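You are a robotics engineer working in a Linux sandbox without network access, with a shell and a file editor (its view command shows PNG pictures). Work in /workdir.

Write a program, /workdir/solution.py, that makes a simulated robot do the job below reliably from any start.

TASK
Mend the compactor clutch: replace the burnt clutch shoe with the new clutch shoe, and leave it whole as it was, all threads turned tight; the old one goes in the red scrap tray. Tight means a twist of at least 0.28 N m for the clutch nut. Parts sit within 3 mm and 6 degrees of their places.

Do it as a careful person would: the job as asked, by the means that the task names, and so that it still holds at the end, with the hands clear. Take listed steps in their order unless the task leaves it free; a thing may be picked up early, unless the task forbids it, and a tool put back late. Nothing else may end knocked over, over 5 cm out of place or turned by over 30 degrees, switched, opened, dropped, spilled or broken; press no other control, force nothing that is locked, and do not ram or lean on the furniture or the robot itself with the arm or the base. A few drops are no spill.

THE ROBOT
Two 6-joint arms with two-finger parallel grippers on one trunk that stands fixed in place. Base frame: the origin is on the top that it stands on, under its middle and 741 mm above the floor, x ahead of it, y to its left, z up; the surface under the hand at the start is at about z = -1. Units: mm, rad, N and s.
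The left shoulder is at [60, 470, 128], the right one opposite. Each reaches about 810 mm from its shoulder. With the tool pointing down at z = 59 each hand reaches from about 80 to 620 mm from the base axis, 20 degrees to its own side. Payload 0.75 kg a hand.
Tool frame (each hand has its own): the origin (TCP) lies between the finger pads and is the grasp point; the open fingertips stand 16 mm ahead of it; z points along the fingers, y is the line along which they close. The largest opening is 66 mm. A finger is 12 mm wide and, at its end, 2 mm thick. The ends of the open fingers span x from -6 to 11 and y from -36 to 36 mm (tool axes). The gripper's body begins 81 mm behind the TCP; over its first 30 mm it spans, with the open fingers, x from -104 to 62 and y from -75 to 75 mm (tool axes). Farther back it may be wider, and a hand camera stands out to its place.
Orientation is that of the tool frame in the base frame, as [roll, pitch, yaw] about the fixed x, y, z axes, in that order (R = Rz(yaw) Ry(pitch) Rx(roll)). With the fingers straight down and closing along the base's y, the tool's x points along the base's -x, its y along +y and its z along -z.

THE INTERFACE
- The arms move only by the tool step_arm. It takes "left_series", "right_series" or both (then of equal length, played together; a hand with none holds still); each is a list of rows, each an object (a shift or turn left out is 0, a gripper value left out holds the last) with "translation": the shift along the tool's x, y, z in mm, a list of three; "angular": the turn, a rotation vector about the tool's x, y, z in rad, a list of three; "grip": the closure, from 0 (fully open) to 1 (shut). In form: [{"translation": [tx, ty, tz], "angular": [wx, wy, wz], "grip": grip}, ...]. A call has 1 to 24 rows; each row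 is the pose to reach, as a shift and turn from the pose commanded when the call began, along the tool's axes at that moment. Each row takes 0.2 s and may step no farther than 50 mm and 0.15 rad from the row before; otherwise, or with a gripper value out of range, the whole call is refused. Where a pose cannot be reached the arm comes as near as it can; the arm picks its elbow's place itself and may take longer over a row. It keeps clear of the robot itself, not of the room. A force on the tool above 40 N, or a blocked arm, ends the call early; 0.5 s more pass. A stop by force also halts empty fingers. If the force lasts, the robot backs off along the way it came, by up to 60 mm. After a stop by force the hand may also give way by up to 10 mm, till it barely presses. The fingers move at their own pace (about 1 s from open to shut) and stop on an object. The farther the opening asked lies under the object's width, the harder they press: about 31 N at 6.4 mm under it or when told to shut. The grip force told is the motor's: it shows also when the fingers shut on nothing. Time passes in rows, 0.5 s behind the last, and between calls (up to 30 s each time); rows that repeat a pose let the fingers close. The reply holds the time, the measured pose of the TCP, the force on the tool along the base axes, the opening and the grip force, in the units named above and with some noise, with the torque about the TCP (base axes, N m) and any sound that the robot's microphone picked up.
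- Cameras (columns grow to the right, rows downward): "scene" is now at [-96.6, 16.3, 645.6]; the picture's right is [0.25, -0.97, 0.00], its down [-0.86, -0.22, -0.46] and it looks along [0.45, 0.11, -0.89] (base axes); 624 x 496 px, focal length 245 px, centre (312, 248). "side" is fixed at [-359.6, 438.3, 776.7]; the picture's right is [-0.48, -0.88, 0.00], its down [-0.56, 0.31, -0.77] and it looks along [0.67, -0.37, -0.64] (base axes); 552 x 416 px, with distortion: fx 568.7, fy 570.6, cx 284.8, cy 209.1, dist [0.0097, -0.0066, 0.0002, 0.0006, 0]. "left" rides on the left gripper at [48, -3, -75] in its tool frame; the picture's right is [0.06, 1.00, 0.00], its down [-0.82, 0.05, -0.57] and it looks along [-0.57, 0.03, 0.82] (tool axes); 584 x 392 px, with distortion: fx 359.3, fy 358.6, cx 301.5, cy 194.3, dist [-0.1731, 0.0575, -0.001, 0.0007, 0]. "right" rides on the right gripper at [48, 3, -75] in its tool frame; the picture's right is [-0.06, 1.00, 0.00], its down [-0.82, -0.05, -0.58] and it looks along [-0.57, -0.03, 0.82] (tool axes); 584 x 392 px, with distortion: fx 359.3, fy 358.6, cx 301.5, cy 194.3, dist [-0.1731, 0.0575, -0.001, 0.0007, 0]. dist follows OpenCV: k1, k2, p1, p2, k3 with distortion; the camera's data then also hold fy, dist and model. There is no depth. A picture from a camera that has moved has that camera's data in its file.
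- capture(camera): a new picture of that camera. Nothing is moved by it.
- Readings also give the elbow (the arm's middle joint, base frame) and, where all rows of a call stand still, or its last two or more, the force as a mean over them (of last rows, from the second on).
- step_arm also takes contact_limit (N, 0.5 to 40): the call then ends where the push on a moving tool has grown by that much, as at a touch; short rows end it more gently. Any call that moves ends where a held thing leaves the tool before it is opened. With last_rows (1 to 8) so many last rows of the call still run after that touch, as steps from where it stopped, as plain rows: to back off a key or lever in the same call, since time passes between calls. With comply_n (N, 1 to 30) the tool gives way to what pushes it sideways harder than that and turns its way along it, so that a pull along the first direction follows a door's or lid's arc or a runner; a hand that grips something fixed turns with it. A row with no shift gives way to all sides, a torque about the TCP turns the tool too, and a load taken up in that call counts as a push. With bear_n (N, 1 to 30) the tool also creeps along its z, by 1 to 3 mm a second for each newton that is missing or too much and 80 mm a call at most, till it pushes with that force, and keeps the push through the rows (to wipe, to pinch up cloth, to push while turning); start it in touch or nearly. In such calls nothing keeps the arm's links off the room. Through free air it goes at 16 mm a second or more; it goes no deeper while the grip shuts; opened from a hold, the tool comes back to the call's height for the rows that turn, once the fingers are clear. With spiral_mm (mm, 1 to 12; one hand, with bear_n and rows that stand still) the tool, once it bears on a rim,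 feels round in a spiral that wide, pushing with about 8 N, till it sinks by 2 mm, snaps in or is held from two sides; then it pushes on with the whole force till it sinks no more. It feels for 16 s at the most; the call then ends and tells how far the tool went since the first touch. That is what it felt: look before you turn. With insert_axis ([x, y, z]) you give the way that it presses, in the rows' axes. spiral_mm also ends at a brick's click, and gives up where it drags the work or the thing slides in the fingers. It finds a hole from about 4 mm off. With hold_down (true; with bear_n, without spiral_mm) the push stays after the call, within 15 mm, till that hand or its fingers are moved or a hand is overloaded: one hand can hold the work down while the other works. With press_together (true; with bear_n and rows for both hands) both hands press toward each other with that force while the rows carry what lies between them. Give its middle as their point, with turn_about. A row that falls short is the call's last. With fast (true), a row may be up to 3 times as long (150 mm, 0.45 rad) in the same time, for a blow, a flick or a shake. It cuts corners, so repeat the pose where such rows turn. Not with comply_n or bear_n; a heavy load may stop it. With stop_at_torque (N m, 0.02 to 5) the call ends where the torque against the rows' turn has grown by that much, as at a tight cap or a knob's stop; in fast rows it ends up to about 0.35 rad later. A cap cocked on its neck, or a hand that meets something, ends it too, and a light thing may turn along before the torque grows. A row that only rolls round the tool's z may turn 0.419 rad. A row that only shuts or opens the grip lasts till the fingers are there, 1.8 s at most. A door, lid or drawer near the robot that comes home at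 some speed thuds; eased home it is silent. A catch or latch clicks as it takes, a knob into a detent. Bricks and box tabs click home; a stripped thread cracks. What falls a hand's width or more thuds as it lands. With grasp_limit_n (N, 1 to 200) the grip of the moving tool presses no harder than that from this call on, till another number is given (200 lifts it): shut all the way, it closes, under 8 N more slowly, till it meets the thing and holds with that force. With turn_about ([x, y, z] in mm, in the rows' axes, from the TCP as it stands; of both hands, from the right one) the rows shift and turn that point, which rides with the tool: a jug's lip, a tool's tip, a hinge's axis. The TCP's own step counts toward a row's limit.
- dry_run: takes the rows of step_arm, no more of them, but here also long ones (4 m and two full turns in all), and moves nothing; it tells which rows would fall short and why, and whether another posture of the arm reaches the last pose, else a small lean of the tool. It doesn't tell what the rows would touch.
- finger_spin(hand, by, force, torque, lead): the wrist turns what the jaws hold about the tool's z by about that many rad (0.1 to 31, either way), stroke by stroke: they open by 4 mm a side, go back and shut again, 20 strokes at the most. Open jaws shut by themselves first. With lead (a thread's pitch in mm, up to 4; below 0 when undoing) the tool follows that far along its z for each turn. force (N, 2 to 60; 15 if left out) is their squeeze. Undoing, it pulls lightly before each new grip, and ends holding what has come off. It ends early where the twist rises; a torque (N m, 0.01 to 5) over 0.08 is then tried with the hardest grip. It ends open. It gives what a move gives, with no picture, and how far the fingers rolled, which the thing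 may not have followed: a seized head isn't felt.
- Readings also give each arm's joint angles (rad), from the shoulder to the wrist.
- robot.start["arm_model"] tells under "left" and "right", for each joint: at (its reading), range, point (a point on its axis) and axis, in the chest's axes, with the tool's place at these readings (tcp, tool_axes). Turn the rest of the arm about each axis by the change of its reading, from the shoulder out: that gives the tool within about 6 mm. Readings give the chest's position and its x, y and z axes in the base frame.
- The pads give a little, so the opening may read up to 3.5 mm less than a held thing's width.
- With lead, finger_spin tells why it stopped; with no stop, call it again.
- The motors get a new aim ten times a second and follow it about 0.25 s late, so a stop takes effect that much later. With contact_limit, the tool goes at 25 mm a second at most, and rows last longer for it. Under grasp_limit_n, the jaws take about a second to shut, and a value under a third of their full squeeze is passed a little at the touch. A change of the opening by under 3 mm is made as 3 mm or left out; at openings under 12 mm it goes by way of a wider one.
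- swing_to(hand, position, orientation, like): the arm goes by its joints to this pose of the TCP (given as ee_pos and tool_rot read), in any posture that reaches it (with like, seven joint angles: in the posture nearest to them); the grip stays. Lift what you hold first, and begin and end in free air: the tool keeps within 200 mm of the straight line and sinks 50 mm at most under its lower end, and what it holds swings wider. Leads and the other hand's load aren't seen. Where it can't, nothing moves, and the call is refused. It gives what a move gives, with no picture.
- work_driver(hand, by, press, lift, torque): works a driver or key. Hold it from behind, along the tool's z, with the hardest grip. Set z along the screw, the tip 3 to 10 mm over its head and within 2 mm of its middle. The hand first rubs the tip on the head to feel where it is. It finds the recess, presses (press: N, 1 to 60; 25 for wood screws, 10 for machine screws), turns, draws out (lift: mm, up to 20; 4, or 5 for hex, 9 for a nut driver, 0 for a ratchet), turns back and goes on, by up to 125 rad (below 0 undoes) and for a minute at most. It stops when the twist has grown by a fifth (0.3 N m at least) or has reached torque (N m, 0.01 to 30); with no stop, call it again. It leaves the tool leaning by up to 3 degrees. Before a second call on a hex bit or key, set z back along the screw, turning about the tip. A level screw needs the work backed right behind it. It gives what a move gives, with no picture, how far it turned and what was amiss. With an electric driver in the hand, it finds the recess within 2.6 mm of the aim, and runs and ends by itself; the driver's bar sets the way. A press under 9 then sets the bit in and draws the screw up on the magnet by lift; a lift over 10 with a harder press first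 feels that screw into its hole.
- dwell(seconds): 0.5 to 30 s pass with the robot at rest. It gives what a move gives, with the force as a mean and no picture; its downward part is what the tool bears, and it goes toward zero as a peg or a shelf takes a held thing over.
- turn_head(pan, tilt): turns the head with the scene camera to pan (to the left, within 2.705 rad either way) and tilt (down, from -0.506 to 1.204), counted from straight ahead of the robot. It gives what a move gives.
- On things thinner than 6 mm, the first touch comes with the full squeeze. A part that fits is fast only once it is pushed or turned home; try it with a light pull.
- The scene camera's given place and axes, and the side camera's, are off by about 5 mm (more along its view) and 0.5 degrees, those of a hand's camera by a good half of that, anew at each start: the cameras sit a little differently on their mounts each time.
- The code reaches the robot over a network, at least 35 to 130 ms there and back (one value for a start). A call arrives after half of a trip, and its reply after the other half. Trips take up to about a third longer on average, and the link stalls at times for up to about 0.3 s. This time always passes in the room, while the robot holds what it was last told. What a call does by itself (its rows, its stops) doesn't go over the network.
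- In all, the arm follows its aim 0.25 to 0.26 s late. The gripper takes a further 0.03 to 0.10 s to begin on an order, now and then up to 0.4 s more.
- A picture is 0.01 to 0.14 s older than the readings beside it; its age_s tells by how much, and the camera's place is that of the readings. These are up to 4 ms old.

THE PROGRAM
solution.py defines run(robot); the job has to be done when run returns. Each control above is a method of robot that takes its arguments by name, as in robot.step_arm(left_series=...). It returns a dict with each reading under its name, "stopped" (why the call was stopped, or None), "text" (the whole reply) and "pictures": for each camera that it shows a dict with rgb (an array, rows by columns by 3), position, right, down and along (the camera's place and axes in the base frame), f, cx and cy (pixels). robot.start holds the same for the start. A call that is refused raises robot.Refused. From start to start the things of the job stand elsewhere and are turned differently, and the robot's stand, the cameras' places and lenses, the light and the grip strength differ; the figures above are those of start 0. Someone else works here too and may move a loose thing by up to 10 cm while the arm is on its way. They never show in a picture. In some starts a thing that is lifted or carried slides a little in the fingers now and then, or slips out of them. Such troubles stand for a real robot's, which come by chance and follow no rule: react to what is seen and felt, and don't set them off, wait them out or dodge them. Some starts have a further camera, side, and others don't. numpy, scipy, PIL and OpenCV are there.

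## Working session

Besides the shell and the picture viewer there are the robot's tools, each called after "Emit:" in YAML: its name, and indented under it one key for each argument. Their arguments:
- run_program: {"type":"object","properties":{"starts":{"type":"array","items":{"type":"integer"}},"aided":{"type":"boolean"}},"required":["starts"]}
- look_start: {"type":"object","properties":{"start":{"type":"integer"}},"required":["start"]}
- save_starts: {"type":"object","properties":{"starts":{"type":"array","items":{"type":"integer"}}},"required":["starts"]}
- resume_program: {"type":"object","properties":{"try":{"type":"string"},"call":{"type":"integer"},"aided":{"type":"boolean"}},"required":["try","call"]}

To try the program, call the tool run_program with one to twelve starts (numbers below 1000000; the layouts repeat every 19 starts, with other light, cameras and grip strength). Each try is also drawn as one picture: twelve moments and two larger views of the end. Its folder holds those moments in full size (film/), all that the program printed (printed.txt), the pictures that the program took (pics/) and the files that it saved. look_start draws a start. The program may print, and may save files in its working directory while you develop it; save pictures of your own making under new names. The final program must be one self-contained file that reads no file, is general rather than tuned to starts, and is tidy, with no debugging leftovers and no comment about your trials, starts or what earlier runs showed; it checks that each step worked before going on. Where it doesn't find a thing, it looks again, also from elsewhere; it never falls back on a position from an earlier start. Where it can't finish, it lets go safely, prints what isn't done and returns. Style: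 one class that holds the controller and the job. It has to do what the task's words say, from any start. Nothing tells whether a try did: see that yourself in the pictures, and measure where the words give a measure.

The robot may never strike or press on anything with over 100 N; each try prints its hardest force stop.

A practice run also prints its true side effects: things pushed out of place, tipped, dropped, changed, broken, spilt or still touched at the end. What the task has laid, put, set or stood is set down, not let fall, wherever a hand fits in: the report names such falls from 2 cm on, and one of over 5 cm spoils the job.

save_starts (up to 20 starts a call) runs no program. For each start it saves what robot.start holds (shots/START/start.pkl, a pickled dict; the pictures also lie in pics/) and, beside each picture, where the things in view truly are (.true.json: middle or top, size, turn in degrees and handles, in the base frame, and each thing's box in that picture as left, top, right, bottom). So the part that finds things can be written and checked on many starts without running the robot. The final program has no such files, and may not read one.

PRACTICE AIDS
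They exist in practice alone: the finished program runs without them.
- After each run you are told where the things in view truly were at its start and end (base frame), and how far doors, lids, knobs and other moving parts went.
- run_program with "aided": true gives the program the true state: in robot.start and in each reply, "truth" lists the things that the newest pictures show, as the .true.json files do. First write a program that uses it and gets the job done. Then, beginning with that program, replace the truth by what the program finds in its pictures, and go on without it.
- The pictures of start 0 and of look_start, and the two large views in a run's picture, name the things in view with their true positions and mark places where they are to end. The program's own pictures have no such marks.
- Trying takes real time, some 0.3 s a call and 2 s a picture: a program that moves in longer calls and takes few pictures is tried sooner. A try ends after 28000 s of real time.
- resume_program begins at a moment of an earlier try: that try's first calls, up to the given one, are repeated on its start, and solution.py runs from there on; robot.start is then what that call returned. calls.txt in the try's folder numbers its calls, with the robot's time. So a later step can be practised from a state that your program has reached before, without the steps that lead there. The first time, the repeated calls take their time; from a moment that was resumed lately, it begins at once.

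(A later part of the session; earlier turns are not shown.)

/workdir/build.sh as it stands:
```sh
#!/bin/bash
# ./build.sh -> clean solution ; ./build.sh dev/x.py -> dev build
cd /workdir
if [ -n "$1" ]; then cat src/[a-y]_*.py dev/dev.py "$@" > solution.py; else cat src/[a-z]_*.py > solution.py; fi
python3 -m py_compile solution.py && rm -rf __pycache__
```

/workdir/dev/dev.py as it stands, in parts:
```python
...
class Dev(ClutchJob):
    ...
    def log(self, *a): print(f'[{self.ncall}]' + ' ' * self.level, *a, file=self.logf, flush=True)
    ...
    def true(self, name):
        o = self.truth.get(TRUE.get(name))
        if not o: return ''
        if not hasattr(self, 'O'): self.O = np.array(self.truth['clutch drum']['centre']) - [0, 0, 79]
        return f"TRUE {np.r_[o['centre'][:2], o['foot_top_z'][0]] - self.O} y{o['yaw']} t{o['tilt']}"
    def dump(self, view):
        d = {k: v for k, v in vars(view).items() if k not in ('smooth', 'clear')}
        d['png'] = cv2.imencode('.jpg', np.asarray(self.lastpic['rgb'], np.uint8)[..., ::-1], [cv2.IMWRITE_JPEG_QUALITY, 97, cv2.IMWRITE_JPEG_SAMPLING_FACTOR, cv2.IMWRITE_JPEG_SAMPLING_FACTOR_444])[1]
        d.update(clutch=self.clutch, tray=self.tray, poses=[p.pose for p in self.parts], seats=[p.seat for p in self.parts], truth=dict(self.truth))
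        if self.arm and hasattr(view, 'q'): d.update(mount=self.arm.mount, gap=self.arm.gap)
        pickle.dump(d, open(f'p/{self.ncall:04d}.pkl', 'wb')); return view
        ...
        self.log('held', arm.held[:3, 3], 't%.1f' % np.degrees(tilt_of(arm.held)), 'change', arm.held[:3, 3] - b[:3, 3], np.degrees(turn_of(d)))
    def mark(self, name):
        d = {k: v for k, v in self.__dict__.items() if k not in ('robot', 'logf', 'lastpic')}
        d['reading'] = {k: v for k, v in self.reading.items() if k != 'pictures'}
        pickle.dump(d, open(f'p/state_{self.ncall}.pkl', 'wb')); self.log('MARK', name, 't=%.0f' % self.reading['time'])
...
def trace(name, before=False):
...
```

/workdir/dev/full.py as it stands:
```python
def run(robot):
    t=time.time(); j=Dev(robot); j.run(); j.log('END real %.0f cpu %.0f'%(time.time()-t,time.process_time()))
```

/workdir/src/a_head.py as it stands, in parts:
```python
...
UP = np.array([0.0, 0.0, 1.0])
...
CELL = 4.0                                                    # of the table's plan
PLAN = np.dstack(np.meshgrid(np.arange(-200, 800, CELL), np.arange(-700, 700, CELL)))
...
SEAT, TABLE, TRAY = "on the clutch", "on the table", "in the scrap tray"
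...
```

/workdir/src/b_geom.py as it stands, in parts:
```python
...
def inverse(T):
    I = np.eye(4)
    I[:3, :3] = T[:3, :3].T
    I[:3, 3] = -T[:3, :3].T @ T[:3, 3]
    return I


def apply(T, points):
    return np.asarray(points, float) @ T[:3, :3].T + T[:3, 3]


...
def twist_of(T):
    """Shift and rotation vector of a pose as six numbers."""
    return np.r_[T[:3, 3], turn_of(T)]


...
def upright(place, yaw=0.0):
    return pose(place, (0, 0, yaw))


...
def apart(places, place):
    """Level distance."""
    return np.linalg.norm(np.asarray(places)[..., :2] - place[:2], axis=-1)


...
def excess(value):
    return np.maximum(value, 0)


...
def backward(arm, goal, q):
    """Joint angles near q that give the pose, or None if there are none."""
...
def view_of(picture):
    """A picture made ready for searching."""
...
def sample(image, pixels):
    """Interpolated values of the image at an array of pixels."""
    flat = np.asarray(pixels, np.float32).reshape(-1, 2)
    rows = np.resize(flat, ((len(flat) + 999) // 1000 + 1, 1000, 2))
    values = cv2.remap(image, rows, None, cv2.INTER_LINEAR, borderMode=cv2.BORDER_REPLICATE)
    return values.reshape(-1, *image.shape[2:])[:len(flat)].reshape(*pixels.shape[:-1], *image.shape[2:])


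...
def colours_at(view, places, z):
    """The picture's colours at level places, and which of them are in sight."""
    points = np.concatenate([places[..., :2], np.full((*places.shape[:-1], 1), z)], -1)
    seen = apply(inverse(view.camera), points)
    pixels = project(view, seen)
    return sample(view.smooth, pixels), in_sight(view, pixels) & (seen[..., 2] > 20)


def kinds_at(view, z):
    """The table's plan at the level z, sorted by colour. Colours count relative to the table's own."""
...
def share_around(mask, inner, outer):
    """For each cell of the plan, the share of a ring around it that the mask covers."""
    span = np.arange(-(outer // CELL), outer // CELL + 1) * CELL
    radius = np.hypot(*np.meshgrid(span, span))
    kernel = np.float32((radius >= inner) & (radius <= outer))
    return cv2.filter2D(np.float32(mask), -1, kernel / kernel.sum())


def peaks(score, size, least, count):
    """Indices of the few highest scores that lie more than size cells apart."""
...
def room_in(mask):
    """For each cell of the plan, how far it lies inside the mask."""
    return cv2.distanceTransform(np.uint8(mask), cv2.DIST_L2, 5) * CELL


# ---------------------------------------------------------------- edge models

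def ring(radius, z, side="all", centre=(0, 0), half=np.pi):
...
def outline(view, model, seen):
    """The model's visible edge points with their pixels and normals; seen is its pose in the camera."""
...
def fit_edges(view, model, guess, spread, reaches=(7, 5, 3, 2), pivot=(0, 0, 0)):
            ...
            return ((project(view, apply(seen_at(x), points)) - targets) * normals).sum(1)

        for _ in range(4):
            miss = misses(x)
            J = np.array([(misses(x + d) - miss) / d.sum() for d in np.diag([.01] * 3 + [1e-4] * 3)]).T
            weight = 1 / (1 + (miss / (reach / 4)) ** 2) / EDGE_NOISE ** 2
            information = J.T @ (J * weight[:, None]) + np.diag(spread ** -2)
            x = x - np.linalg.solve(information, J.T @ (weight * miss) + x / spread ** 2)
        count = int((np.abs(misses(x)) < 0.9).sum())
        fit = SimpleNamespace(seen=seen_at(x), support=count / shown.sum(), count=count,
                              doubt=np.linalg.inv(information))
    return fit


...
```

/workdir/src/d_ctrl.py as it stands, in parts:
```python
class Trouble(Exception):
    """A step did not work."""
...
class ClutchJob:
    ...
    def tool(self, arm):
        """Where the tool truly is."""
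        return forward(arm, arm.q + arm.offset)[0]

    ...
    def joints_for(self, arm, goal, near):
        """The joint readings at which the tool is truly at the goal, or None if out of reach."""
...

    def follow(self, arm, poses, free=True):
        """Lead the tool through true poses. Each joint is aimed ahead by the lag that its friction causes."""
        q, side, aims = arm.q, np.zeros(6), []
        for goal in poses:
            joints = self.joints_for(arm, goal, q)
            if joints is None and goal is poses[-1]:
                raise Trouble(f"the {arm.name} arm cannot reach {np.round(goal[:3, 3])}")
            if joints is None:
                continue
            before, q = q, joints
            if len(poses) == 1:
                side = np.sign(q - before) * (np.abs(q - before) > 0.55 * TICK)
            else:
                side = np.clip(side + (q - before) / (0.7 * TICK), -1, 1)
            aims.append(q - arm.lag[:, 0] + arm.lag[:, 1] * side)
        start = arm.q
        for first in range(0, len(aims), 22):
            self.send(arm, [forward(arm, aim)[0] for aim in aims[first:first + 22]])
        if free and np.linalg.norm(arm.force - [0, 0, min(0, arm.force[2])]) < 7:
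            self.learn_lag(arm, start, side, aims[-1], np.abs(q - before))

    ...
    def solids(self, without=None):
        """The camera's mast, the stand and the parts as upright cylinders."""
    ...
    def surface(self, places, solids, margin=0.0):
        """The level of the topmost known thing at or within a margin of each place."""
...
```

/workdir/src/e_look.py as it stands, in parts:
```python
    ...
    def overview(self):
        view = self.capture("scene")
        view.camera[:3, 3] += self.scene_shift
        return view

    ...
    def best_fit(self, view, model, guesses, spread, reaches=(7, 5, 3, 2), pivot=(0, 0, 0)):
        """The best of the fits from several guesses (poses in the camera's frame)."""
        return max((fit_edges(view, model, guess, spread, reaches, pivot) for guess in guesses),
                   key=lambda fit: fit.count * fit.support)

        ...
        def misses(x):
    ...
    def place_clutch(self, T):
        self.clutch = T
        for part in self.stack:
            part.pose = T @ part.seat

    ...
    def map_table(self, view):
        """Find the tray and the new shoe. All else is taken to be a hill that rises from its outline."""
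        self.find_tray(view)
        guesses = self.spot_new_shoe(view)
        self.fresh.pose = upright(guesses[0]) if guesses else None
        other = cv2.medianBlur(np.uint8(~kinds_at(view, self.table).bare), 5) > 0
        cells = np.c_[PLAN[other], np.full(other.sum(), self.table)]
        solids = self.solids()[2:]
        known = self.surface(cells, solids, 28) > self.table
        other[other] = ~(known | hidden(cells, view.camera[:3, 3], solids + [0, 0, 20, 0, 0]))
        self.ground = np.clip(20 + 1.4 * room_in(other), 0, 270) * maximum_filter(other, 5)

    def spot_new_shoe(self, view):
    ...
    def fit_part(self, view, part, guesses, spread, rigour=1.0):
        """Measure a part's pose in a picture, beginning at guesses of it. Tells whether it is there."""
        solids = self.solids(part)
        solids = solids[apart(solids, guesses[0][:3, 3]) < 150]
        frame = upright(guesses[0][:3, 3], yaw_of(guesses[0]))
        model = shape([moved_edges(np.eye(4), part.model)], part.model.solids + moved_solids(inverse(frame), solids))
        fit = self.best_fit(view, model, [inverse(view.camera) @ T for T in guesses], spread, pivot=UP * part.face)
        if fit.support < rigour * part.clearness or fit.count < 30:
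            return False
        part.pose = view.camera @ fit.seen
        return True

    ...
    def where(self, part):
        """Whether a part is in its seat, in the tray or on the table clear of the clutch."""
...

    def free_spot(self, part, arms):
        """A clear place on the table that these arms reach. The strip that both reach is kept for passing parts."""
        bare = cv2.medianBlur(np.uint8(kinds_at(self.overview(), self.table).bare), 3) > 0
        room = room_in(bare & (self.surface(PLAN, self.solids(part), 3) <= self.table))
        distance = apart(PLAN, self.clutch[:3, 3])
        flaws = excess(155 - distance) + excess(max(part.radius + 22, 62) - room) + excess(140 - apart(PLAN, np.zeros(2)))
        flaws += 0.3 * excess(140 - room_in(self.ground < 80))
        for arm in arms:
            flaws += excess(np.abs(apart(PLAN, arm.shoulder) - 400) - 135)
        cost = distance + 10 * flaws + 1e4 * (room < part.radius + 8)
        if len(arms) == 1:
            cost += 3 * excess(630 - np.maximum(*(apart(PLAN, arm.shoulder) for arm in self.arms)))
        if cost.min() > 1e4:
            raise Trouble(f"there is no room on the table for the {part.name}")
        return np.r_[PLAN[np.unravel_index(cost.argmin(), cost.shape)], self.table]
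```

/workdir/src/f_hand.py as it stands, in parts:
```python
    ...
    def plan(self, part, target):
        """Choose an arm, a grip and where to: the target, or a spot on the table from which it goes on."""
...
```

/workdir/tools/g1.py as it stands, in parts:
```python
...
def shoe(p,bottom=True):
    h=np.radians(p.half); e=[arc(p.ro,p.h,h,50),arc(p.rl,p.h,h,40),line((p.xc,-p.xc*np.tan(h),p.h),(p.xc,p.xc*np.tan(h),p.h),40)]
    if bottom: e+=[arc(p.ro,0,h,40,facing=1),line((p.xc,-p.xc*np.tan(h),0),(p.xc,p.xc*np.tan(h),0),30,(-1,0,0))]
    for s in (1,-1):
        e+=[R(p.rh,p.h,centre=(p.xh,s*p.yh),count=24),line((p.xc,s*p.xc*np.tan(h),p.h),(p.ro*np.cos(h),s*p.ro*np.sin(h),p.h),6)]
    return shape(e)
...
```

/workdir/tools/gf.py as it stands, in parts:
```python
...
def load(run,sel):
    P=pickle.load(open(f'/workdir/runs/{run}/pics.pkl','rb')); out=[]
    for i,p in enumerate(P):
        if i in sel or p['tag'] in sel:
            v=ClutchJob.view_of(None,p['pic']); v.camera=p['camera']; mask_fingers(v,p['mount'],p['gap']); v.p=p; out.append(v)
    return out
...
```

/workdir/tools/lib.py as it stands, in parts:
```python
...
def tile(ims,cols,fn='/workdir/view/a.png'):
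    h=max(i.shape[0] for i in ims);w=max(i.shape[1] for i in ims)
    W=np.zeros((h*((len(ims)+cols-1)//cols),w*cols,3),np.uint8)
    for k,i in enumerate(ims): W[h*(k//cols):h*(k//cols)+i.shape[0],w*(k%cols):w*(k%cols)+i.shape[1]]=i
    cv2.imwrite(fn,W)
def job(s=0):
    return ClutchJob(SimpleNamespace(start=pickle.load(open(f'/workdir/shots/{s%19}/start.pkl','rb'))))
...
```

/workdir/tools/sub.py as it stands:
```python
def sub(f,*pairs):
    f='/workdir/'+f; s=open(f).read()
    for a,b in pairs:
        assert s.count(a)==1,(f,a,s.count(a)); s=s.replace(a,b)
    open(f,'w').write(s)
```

View /workdir/view/a.png

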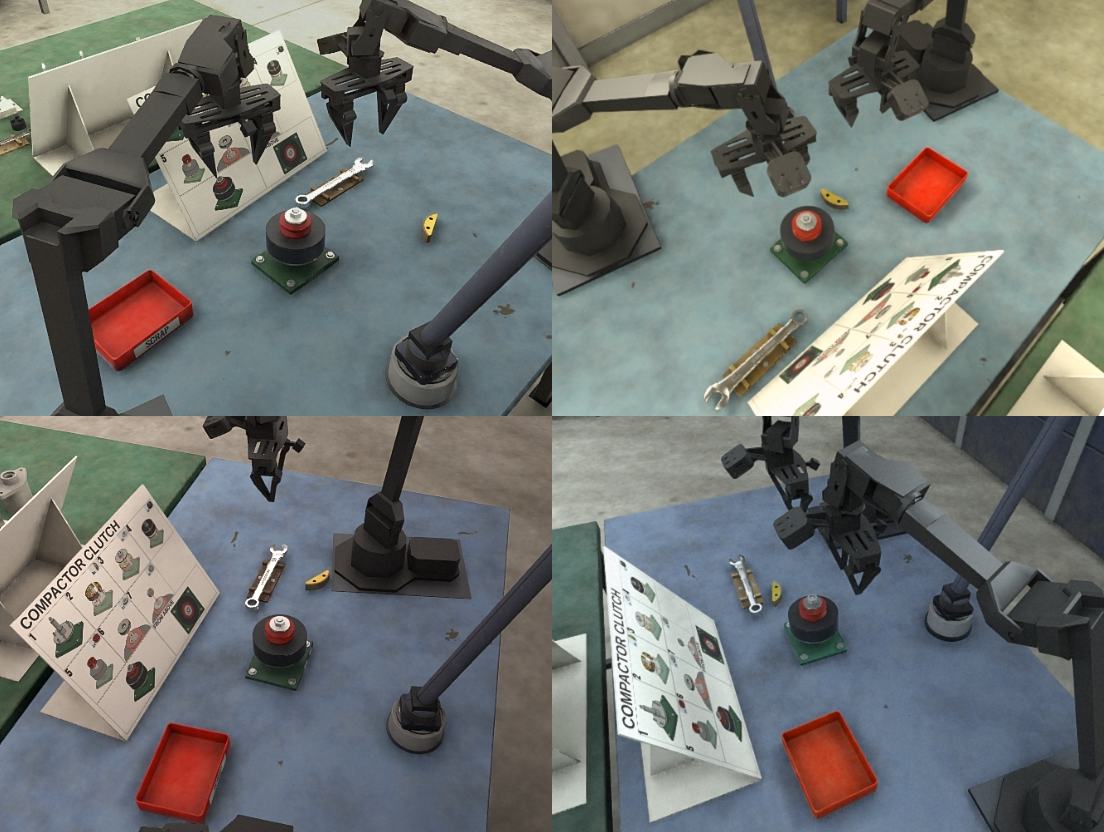

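```bash
cd /workdir
cat > /tmp/e.py <<'EOF'
exec(open('tools/sub.py').read())
sub('src/b_geom.py',
('''# ---------------------------------------------------------------- edge models
''','''def relief(mask, eye):
    """How high things can be that cover the mask as seen from the eye, if their fronts lean back a little."""
    def covered(places):
        return sample(np.float32(mask), (places - PLAN[0, 0]) / CELL) > 0.5

    outward = PLAN - eye[:2]
    direction = outward / np.linalg.norm(outward, axis=-1, keepdims=True)
    heights, solid = 25.0 * mask, mask
    for z in range(10, 260, 10):
        solid = solid & covered(PLAN + outward * z / (eye[2] - z)) & covered(PLAN - direction * z / 2)
        heights += 10 * solid
    return heights


# ---------------------------------------------------------------- edge models
'''),
('''        count = int((np.abs(misses(x)) < 0.9).sum())
''','''        count = int((np.abs(misses(x)) < max(0.9, 0.3 * view.focus[0] / apply(guess, pivot)[2])).sum())
'''))
sub('src/e_look.py',
('"""Find the tray and the new shoe. All else is taken to be a hill that rises from its outline."""','"""Find the tray and the new shoe, and note how high all else may be."""'),
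('''        self.ground = np.clip(20 + 1.4 * room_in(other), 0, 270) * maximum_filter(other, 5)
''','''        other = cv2.morphologyEx(np.uint8(other), cv2.MORPH_CLOSE, np.ones((13, 13), np.uint8)) > 0
        heights = relief(other, view.camera[:3, 3] - UP * self.table)
        self.ground = np.maximum(maximum_filter(heights, 5), maximum_filter(heights, 15) - 70)
'''),
('''        flaws += 0.3 * excess(140 - room_in(self.ground < 80))
''','''        flaws += 0.3 * (excess(120 - room_in(self.ground < 100)) + excess(PLAN[..., 0] - self.clutch[0, 3] - 40))
'''),
('''        fit = self.best_fit(view, model, [inverse(view.camera) @ T for T in guesses], spread, pivot=UP * part.face)
''','''        guesses = [inverse(view.camera) @ T for T in guesses]
        reaches = (13, 9, 6, 4, 3, 2) if guesses[0][2, 3] < 125 and part.radius > 25 else (7, 5, 3, 2)
        fit = self.best_fit(view, model, guesses, spread, reaches, UP * part.face)
'''))
sub('dev/dev.py',
('''    def mark(self, name):''','''    def follow(self, arm, poses, free=True):
        q0 = arm.q; lag = arm.lag.copy(); a0 = backward(arm, arm.aim, arm.q)
        super().follow(arm, poses, free)
        pickle.dump(dict(call=self.ncall, arm=arm.name, q0=q0, q=arm.q, a0=a0, aim=backward(arm, arm.aim, arm.q), goal=self.joints_for(arm, poses[-1], arm.q), lag=lag, n=len(poses), free=free,
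                         F=arm.force, w=arm.holding.weight if arm.holding else 0, err=twist_of(self.tool(arm))[:3] - poses[-1][:3, 3], by=sys._getframe(1).f_code.co_name), open('p/trace.bin', 'ab'))
    def mark(self, name):'''))
EOF
python3 /tmp/e.py; cat tools/s2.py
```

```text
exec(open('/workdir/tools/lib.py').read())
ims=[]
for s in range(19,29):
    d=pickle.load(open(f'/workdir/runs/018_start{s}/scene.pkl','rb')); T=d['truth']; j=job(s); j.capture=lambda c:view_of(d['pic'])
    t=time.time(); view=j.overview(); kinds=kinds_at(view,93)
    score = share_around(kinds.red, 19, 31) * share_around(kinds.dark, 36, 50) * share_around(kinds.bare, 100, 130)* share_around(~kinds.red, 40, 70) ** 3
    pk=peaks(score,25,.002,3); O=np.array(T['clutch drum']['centre'])-[0,0,79]; cell=pk[0]
    j.place_clutch(upright(O,np.radians(T['clutch drum']['yaw']))); j.scene_shift=O-[*PLAN[cell],0]; view=j.overview(); j.map_table(view)
    k=kinds_at(view,j.table+15); sc=share_around(k.yellow, 0, 30) * share_around(k.bare, 48, 64) ** 2
    print(s,np.array([score[c] for c in pk]),j.scene_shift,'tray',j.tray[:2,3]-T['scrap tray']['centre'][:2],round(np.degrees(wrap(yaw_of(j.tray)-np.radians(T['scrap tray']['yaw']),np.pi))),'shoe',j.fresh.pose[:2,3]-T['clutch shoe']['centre'][:2],np.array([sc[c] for c in peaks(sc,21,.003,3)]),round(time.time()-t,1))
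    for a in j.arms: a.calibrated=True
    im=np.ascontiguousarray(colours_at(view,PLAN,j.table)[0][...,::-1]).astype(np.uint8); im[...,1]=np.where(j.ground>0,np.clip(j.ground+60,0,255),im[...,1])
    def dot(p,r,c): cv2.circle(im,tuple(np.round((p[:2]-PLAN[0,0])/CELL).astype(int)),int(r/CELL),c,1)
    for p in j.stack:
        arm,g,st,spot=j.plan(p,TABLE); p.pose=upright(spot); dot(spot,p.radius,(255,255,255))
    dot(j.free_spot(j.burnt,j.arms),40,(0,0,255)); ims.append(im.transpose(1,0,2)[::-1,::-1][30:230,40:310])
tile(ims,4)
```

```bash
cd /workdir && cat > tools/s2.py <<'EOF'
exec(open('/workdir/tools/lib.py').read())
ims=[]
for s in range(19,29):
    d=pickle.load(open(f'/workdir/runs/018_start{s}/scene.pkl','rb')); T=d['truth']; j=job(s); j.capture=lambda c:view_of(d['pic'])
    t=time.time(); view=j.overview(); kinds=kinds_at(view,93)
    score = share_around(kinds.red, 19, 31) * share_around(kinds.dark, 36, 50) * share_around(kinds.bare, 100, 130)* share_around(~kinds.red, 40, 70) ** 3
    pk=peaks(score,25,.002,3); O=np.array(T['clutch drum']['centre'])-[0,0,79]; cell=pk[0]
    j.place_clutch(upright(O,np.radians(T['clutch drum']['yaw']))); j.scene_shift=O-[*PLAN[cell],0]; view=j.overview(); j.map_table(view)
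    L=T['leaflet']; P=apply(upright((*L['centre'][:2],0),np.radians(L['yaw']+90)),[(-96+h/1.88,y,h) for h in range(10,265,20) for y in range(-210,211,30)])
    c=np.clip(np.round((P[:,:2]-PLAN[0,0])/CELL),0,[249,349]).astype(int); under=P[:,2]-j.ground[c[:,1],c[:,0]]
    print(s,'worst underestimate',under.max(),P[under.argmax()],round(time.time()-t,1))
    for a in j.arms: a.calibrated=True
    im=np.ascontiguousarray(colours_at(view,PLAN,j.table)[0][...,::-1]).astype(np.uint8); im[...,1]=np.where(j.ground>0,np.clip(j.ground+30,0,255),im[...,1])
    def dot(p,r,c): cv2.circle(im,tuple(np.round((p[:2]-PLAN[0,0])/CELL).astype(int)),int(r/CELL),c,1)
    for p in P: dot(p,0,(255,0,0))
    for p in j.stack:
        arm,g,st,spot=j.plan(p,TABLE); p.pose=upright(spot); dot(spot,p.radius,(255,255,255))
    dot(j.free_spot(j.burnt,j.arms),40,(0,0,255)); ims.append(im.transpose(1,0,2)[::-1,::-1][20:230,30:320])
tile(ims,4)
EOF
python3 tools/s2.py
```

```text
19 worst underestimate 15.0 [ 726.57 -161.69  250.  ] 0.6
20 worst underestimate 65.0 [ 674.27 -300.3   250.  ] 0.5Traceback (most recent call last):
  File "/workdir/tools/s2.py", line 9, in <module>
    L=T['leaflet']; P=apply(upright((*L['centre'][:2],0),np.radians(L['yaw']+90)),[(-96+h/1.88,y,h) for h in range(10,265,20) for y in range(-210,211,30)])
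      ~^^^^^^^^^^^
KeyError: 'leaflet'
```

View /workdir/view/a.png

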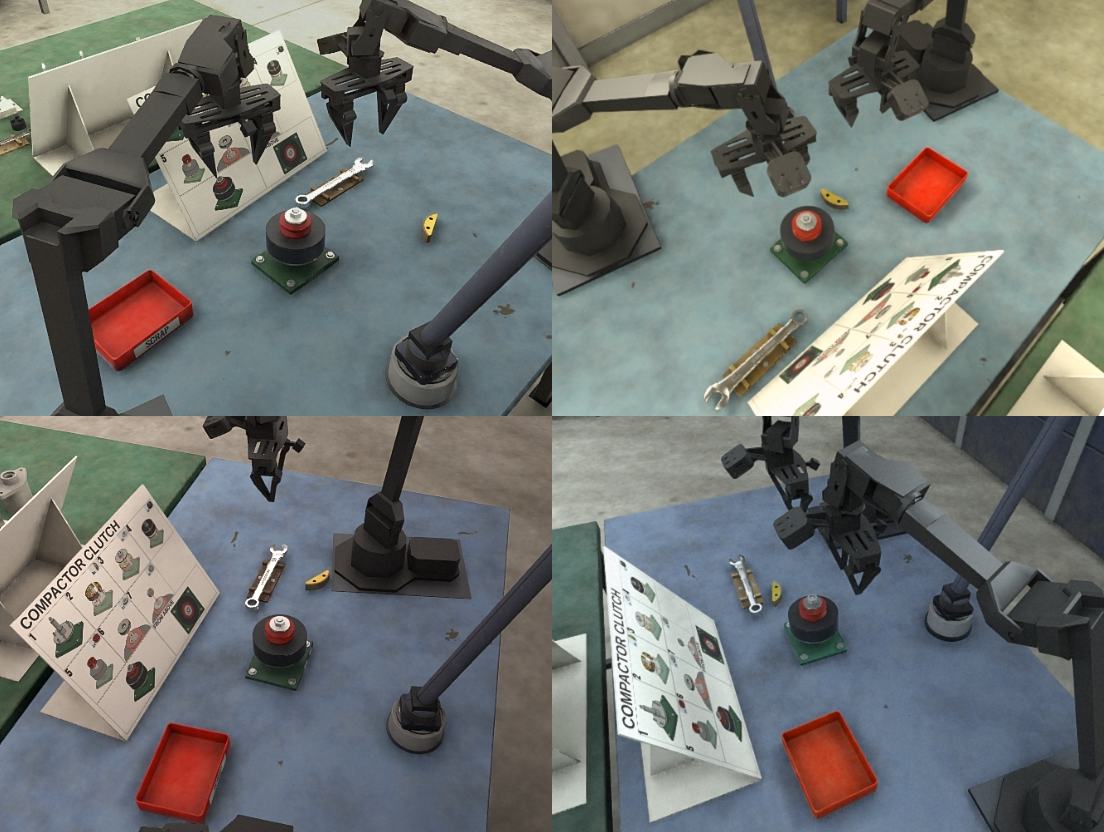

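```bash
cd /workdir && cat >> tools/lib.py <<'EOF'
def truth0(s):
    import json
    d=json.load(open(f'/workdir/shots/{s%19}/pics/000_scene.true.json')); L=d if isinstance(d,list) else [v for v in d.values() if isinstance(v,list)][0]
    return {o['name']:o for o in L}
EOF
sed -i "s/L=T\['leaflet'\]/L=truth0(s)['leaflet']/" tools/s2.py; python3 tools/s2.py
```

```text
19 worst underestimate 15.0 [ 726.57 -161.69  250.  ] 0.6
20 worst underestimate 65.0 [ 674.27 -299.3   250.  ] 0.5
21 worst underestimate 95.0 [ 735.3  -288.93  250.  ] 0.5
22 worst underestimate -25.0 [ 637.83 -462.71  250.  ] 0.5
23 worst underestimate -25.0 [ 527.79 -370.94  250.  ] 0.5
24 worst underestimate 85.0 [ 669.94 -334.65  250.  ] 0.5
25 worst underestimate -25.0 [ 656.76 -199.01  250.  ] 0.5
26 worst underestimate -25.0 [ 393.64 -377.56   10.  ] 0.5
27 worst underestimate -25.0 [ 500.96 -441.64  250.  ] 0.5
28 worst underestimate -25.0 [ 608.54 -281.91  250.  ] 0.5
```

View /workdir/view/a.png

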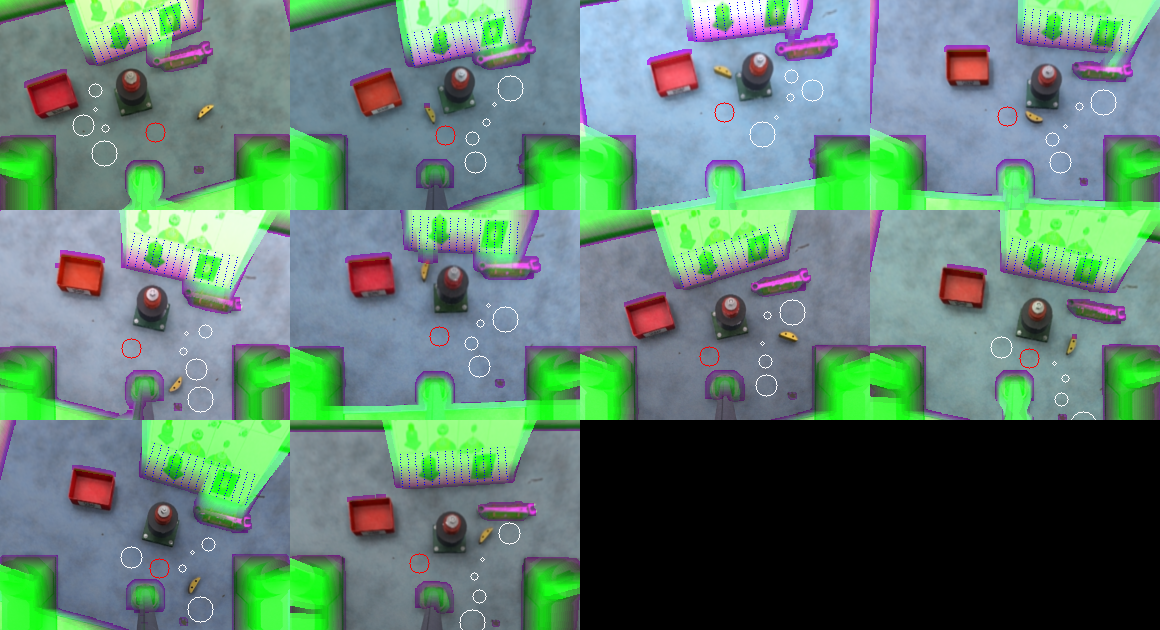

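```bash
cd /workdir && cat > /tmp/e.py <<'EOF'
exec(open('tools/sub.py').read())
s=open('src/e_look.py').read()
i=s.index('    def free_spot(')
s=s[:i]+'''    def free_spot(self, part, arms):
        """A clear place on the table that these arms reach. The best one that both reach is kept for passing parts."""
        bare = cv2.medianBlur(np.uint8(kinds_at(self.overview(), self.table).bare), 3) > 0
        room = room_in(bare & (self.surface(PLAN, self.solids(part), 3) <= self.table))
        distance = apart(PLAN, self.clutch[:3, 3])
        hemmed = excess(155 - distance) + excess(150 - apart(PLAN, np.zeros(2)))
        hemmed += 0.3 * (excess(110 - room_in(self.ground < 100)) + excess(PLAN[..., 0] - self.clutch[0, 3] - 40))

        def best(radius, arms):
            flaws = hemmed + excess(max(radius + 22, 62) - room)
            flaws += sum(excess(np.abs(apart(PLAN, arm.shoulder) - 395) - 130) for arm in arms)
            cost = distance + 10 * flaws + 1e4 * (room < radius + 8)
            return np.unravel_index(cost.argmin(), cost.shape)

        if len(arms) == 1:
            room = np.minimum(room, apart(PLAN, PLAN[best(self.burnt.radius, self.arms)]) - 66)
        cell = best(part.radius, arms)
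        if room[cell] < part.radius + 8:
            raise Trouble(f"there is no room on the table for the {part.name}")
        return np.r_[PLAN[cell], self.table]
'''
open('src/e_look.py','w').write(s)
sub('src/e_look.py',
('''        other = cv2.morphologyEx(np.uint8(other), cv2.MORPH_CLOSE, np.ones((13, 13), np.uint8)) > 0
''',''),
('''        other = cv2.medianBlur(np.uint8(~kinds_at(view, self.table).bare), 5) > 0
''','''        patches = cv2.connectedComponents(cv2.medianBlur(np.uint8(kinds_at(view, self.table).bare), 5))[1]
        other = patches != np.bincount(patches[patches > 0]).argmax()
'''))
EOF
python3 /tmp/e.py; python3 tools/s2.py
```

```text
19 worst underestimate 15.0 [ 726.57 -161.69  250.  ] 0.5
20 worst underestimate 65.0 [ 674.27 -299.3   250.  ] 0.5
21 worst underestimate 95.0 [ 735.3  -288.93  250.  ] 0.5
22 worst underestimate -25.0 [ 637.83 -462.71  250.  ] 0.5
23 worst underestimate -25.0 [ 403.4  -342.22   10.  ] 0.5
24 worst underestimate 85.0 [ 669.94 -334.65  250.  ] 0.5
25 worst underestimate -25.0 [ 656.76 -199.01  250.  ] 0.5
26 worst underestimate -25.0 [ 393.64 -377.56   10.  ] 0.5
27 worst underestimate -25.0 [ 500.96 -441.64  250.  ] 0.5
28 worst underestimate -25.0 [ 608.54 -281.91  250.  ] 0.5
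```

View /workdir/view/a.png

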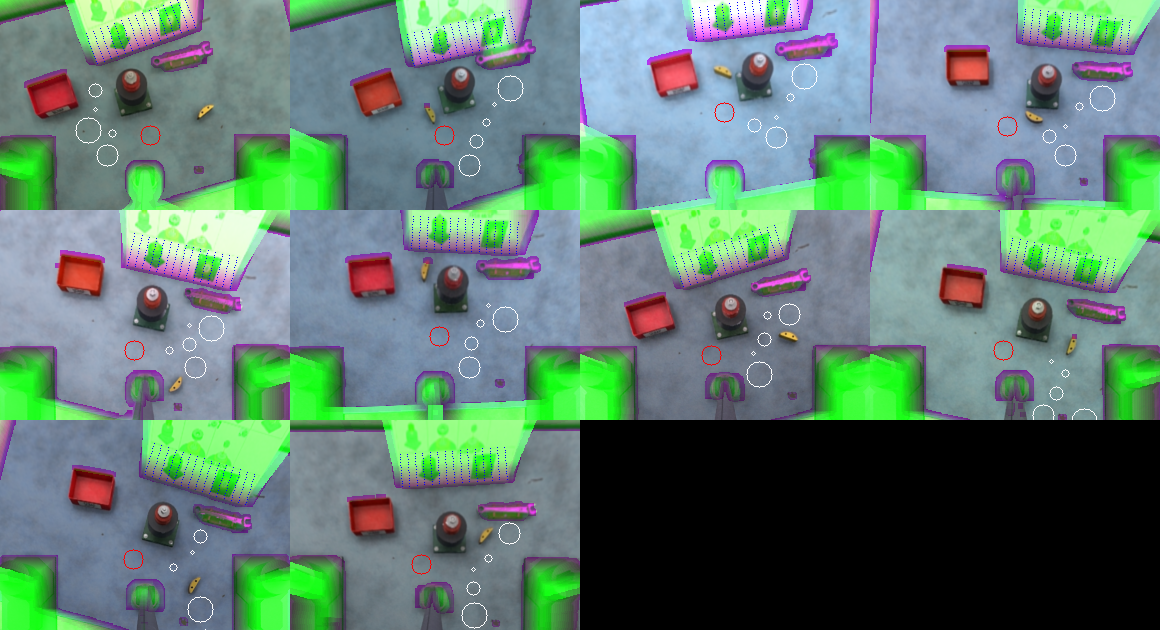

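```bash
cd /workdir && cat > /tmp/e.py <<'EOF'
exec(open('tools/sub.py').read())
sub('src/e_look.py',
('hemmed = excess(155 - distance) + excess(150 - apart(PLAN, np.zeros(2)))','hemmed = excess(150 - distance) + excess(150 - apart(PLAN, np.zeros(2))) + excess(-PLAN[..., 0])'),
('excess(max(radius + 22, 62) - room)','excess(max(radius + 20, 56) - room)'))
EOF
python3 /tmp/e.py; python3 tools/s2.py >/dev/null; ./build.sh dev/full.py; cat > tools/sum.sh <<'EOF'
#!/bin/bash
# summary of runs NNN
for d in /workdir/runs/$1_*; do echo "== $(basename $d): $(grep -c MARK $d/log.txt) marks, last: $(grep MARK $d/log.txt | tail -1) $(grep END $d/log.txt)"; grep -E "TROUBLE|!!" $d/log.txt | grep -v "torque grew" | cut -c1-${2:-150} | head -${3:-12}; done
EOF
chmod +x tools/sum.sh
```

```text
(no output)
```

Emit:
run_program:
  starts: [0,6,9]
  aided: true

```text
start 0: the program ran to its end; ended at 1211 s after 753 calls; force stops 0; side effects: none; picture: runs/026_start0/film.png
truly, at the start (base frame, mm): clutch shoe middle [263.0, -234.0, 9.0], turned 38.0 degrees; clutch drum middle [315.0, 45.0, 78.0], turned -76.0 degrees; belt sheave middle [315.0, 45.0, 96.0], turned -76.0 degrees; cup washer middle [315.0, 45.0, 112.0], turned -76.0 degrees; clutch nut middle [315.0, 45.0, 122.0], turned 52.0 degrees; red scrap tray top [319.0, 356.0, 3.0], turned -72.0 degrees; scrap tray middle [319.0, 356.0, 17.0], turned -72.0 degrees; spanner middle [473.0, -147.0, 18.0], turned -75.0 degrees; leaflet middle [620.0, 23.0, 132.0], turned -70.0 degrees
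truly, at the end (base frame, mm): clutch shoe middle [278.0, 36.0, 55.0], turned -166.0 degrees; clutch drum middle [316.0, 45.0, 78.0], turned -76.0 degrees; belt sheave middle [316.0, 44.0, 96.0], turned -73.0 degrees; cup washer middle [315.0, 45.0, 112.0], turned -77.0 degrees; clutch nut middle [315.0, 45.0, 121.0], turned 14.0 degrees; burnt clutch shoe middle [322.0, 362.0, 13.0], turned -69.0 degrees; red scrap tray top [319.0, 356.0, 3.0], turned -72.0 degrees; scrap tray middle [319.0, 356.0, 17.0], turned -72.0 degrees; spanner middle [473.0, -147.0, 18.0], turned -75.0 degrees

start 6: the program ran to its end; ended at 1337 s after 838 calls; force stops 0; side effects: none; picture: runs/026_start6/film.png
truly, at the start (base frame, mm): clutch shoe middle [210.0, -254.0, 1.0], turned -20.0 degrees; clutch drum middle [266.0, -21.0, 70.0], turned -78.0 degrees; belt sheave middle [266.0, -21.0, 88.0], turned -78.0 degrees; cup washer middle [266.0, -21.0, 104.0], turned -78.0 degrees; clutch nut middle [266.0, -21.0, 116.0], turned -133.0 degrees; red scrap tray top [279.0, 290.0, -5.0], turned -74.0 degrees; spanner middle [417.0, -218.0, 10.0], turned -77.0 degrees; leaflet middle [560.0, -9.0, 123.0], turned -73.0 degrees; scrap tray middle [279.0, 290.0, 8.0], turned -74.0 degrees
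truly, at the end (base frame, mm): clutch shoe middle [228.0, -29.0, 47.0], turned -168.0 degrees; clutch drum middle [266.0, -21.0, 70.0], turned -71.0 degrees; belt sheave middle [266.0, -21.0, 88.0], turned -77.0 degrees; cup washer middle [266.0, -21.0, 104.0], turned -80.0 degrees; clutch nut middle [266.0, -21.0, 113.0], turned -165.0 degrees; burnt clutch shoe middle [279.0, 288.0, 5.0], turned -75.0 degrees; red scrap tray top [279.0, 290.0, -5.0], turned -74.0 degrees; scrap tray middle [279.0, 290.0, 8.0], turned -74.0 degrees; spanner middle [417.0, -218.0, 10.0], turned -77.0 degrees

start 9: the program ran to its end; ended at 481 s after 293 calls; force stops 0; side effects: cc drum is still touched; picture: runs/026_start9/film.png
truly, at the start (base frame, mm): clutch shoe middle [256.0, -199.0, 0.0], turned 50.0 degrees; clutch drum middle [242.0, -60.0, 69.0], turned -89.0 degrees; belt sheave middle [242.0, -60.0, 87.0], turned -89.0 degrees; cup washer middle [242.0, -60.0, 103.0], turned -89.0 degrees; clutch nut middle [242.0, -60.0, 114.0], turned -22.0 degrees; red scrap tray top [316.0, 241.0, -6.0], turned -85.0 degrees; spanner middle [351.0, -283.0, 9.0], turned -89.0 degrees; scrap tray middle [316.0, 241.0, 8.0], turned -85.0 degrees; leaflet middle [557.0, -75.0, 123.0], turned -86.0 degrees
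truly, at the end (base frame, mm): clutch shoe middle [256.0, -199.0, 0.0], turned 50.0 degrees; clutch shoe middle [262.0, -93.0, 46.0], turned -59.0 degrees; clutch shoe middle [260.0, -27.0, 46.0], turned 61.0 degrees; shoe cover middle [242.0, -60.0, 65.0], turned -89.0 degrees; clutch drum middle [266.0, -304.0, 20.0], turned -111.0 degrees; belt sheave middle [85.0, -200.0, 1.0], turned -61.0 degrees; cup washer middle [104.0, -123.0, -6.0], turned -126.0 degrees; clutch nut middle [149.0, -178.0, -5.0], turned 150.0 degrees; burnt clutch shoe middle [203.0, -61.0, 46.0], turned -179.0 degrees; red scrap tray top [316.0, 241.0, -6.0], turned -85.0 degrees; spanner middle [351.0, -283.0, 9.0], turned -89.0 degrees; leaflet middle [557.0, -75.0, 123.0], turned -86.0 degrees; scrap tray middle [316.0, 241.0, 8.0], turned -85.0 degrees
Stopped, as the drum is not on the table: something is under the drum. Not done: take off the drum; take off the cover; put the burnt shoe in the scrap tray; fit the new shoe; fit the cover; fit the drum; fit the sheave; fit the washer; screw the nut on and tighten it.
The hand is not clear, as something is under the drum.
```

```bash
cd /workdir; tools/sum.sh 026
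```

```text
== 026_start0: 12 marks, last: [631] MARK nut on the clutch t=1008 [753] END real 906 cpu 28
[335]   !! step_arm stopped in row 7 (right hand): the held thing left the tool; the commanded pose is now the measured one
[335]  TROUBLE in travel the new shoe slipped from the fingers | r [ -53.  -280.7   60.8] t7.4 F[ 0.3  0.3 -1.7] Tz0.02 gap0.0/24.0
[402]  TROUBLE in insert the new shoe does not go home | r [-42.2  -7.8  78.4] t13.8 F[-0.7 -0.9  2. ] Tz0.04 gap23.0/31.2 part[-37.7 -10.2  51.2]
== 026_start6: 12 marks, last: [673] MARK nut on the clutch t=1081 [838] END real 1087 cpu 29
[128]   !! force [-1.9 -4.7 18.3]
[486]  TROUBLE in insert the drum does not go home | r [  1.1   5.2 135. ] t0.2 F[ 0.3 -0.3  0.2] Tz0.0 gap29.9/20.9 part[ 0.4  2.6 77.3]
== 026_start9: 4 marks, last: [170] MARK drum on the table t=296 [293] END real 396 cpu 17
[164]   !! force [ 0.  -6.5 18.3]
[214] TROUBLE in put something is under the drum | r [-235.9  -86.5   67.2] t0.3 F[-0.2 -3.7  9.2] Tz-0.02 gap29.5/32.6 part[-238.7  -88.3    9.3]
[223] TROUBLE in put something is under the drum | r [  24.9 -241.8   66.8] t0.3 F[-4.  -3.4 11. ] Tz0.0 gap29.5/32.4 part[  22.1 -243.7    8.9]
[231] TROUBLE in put something is under the drum | r [-236.3  -85.7   67.5] t0.1 F[-0.3 -3.1  7.8] Tz0.0 gap29.5/32.7 part[-239.4  -87.7    9.6]
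[241] TROUBLE in put something is under the drum | r [  23.8 -242.2   66.9] t0.2 F[-2.9 -1.2  9.9] Tz-0.04 gap29.5/33.0 part[  20.9 -244.1    9. ]
[249] TROUBLE in put something is under the drum | r [-235.9  -85.5   67.3] t0.6 F[ 1.1 -2.3 11.1] Tz-0.06 gap29.5/33.3 part[-238.9  -87.     9.4]
[258] TROUBLE in put something is under the drum | r [  25.2 -242.1   66.5] t0.5 F[-3.5 -2.7  9.5] Tz0.04 gap29.5/32.9 part[  22.6 -243.9    8.6]
[266] TROUBLE in put something is under the drum | r [-235.9  -85.2   67.2] t0.5 F[-0.3 -1.5  7.1] Tz0.02 gap29.5/33.0 part[-239.1  -86.9    9.4]
[275]   !! force [-4.3 -3.9 17.1]
[275] TROUBLE in put something is under the drum | r [  24.6 -242.3   66.2] t0.4 F[-4.3 -3.9 17.1] Tz-0.08 gap29.5/33.5 part[  21.7 -244.     8.3]
[284] TROUBLE in put something is under the drum | r [-236.   -84.7   67.2] t0.8 F[-0.5 -1.1 10.9] Tz0.02 gap29.5/33.1 part[-239.   -85.9    9.3]
[293] TROUBLE in put something is under the drum | r [  24.5 -241.3   66.1] t0.4 F[-3.4 -2.5 13.2] Tz0.01 gap29.5/32.7 part[  21.7 -243.     8.3]
```

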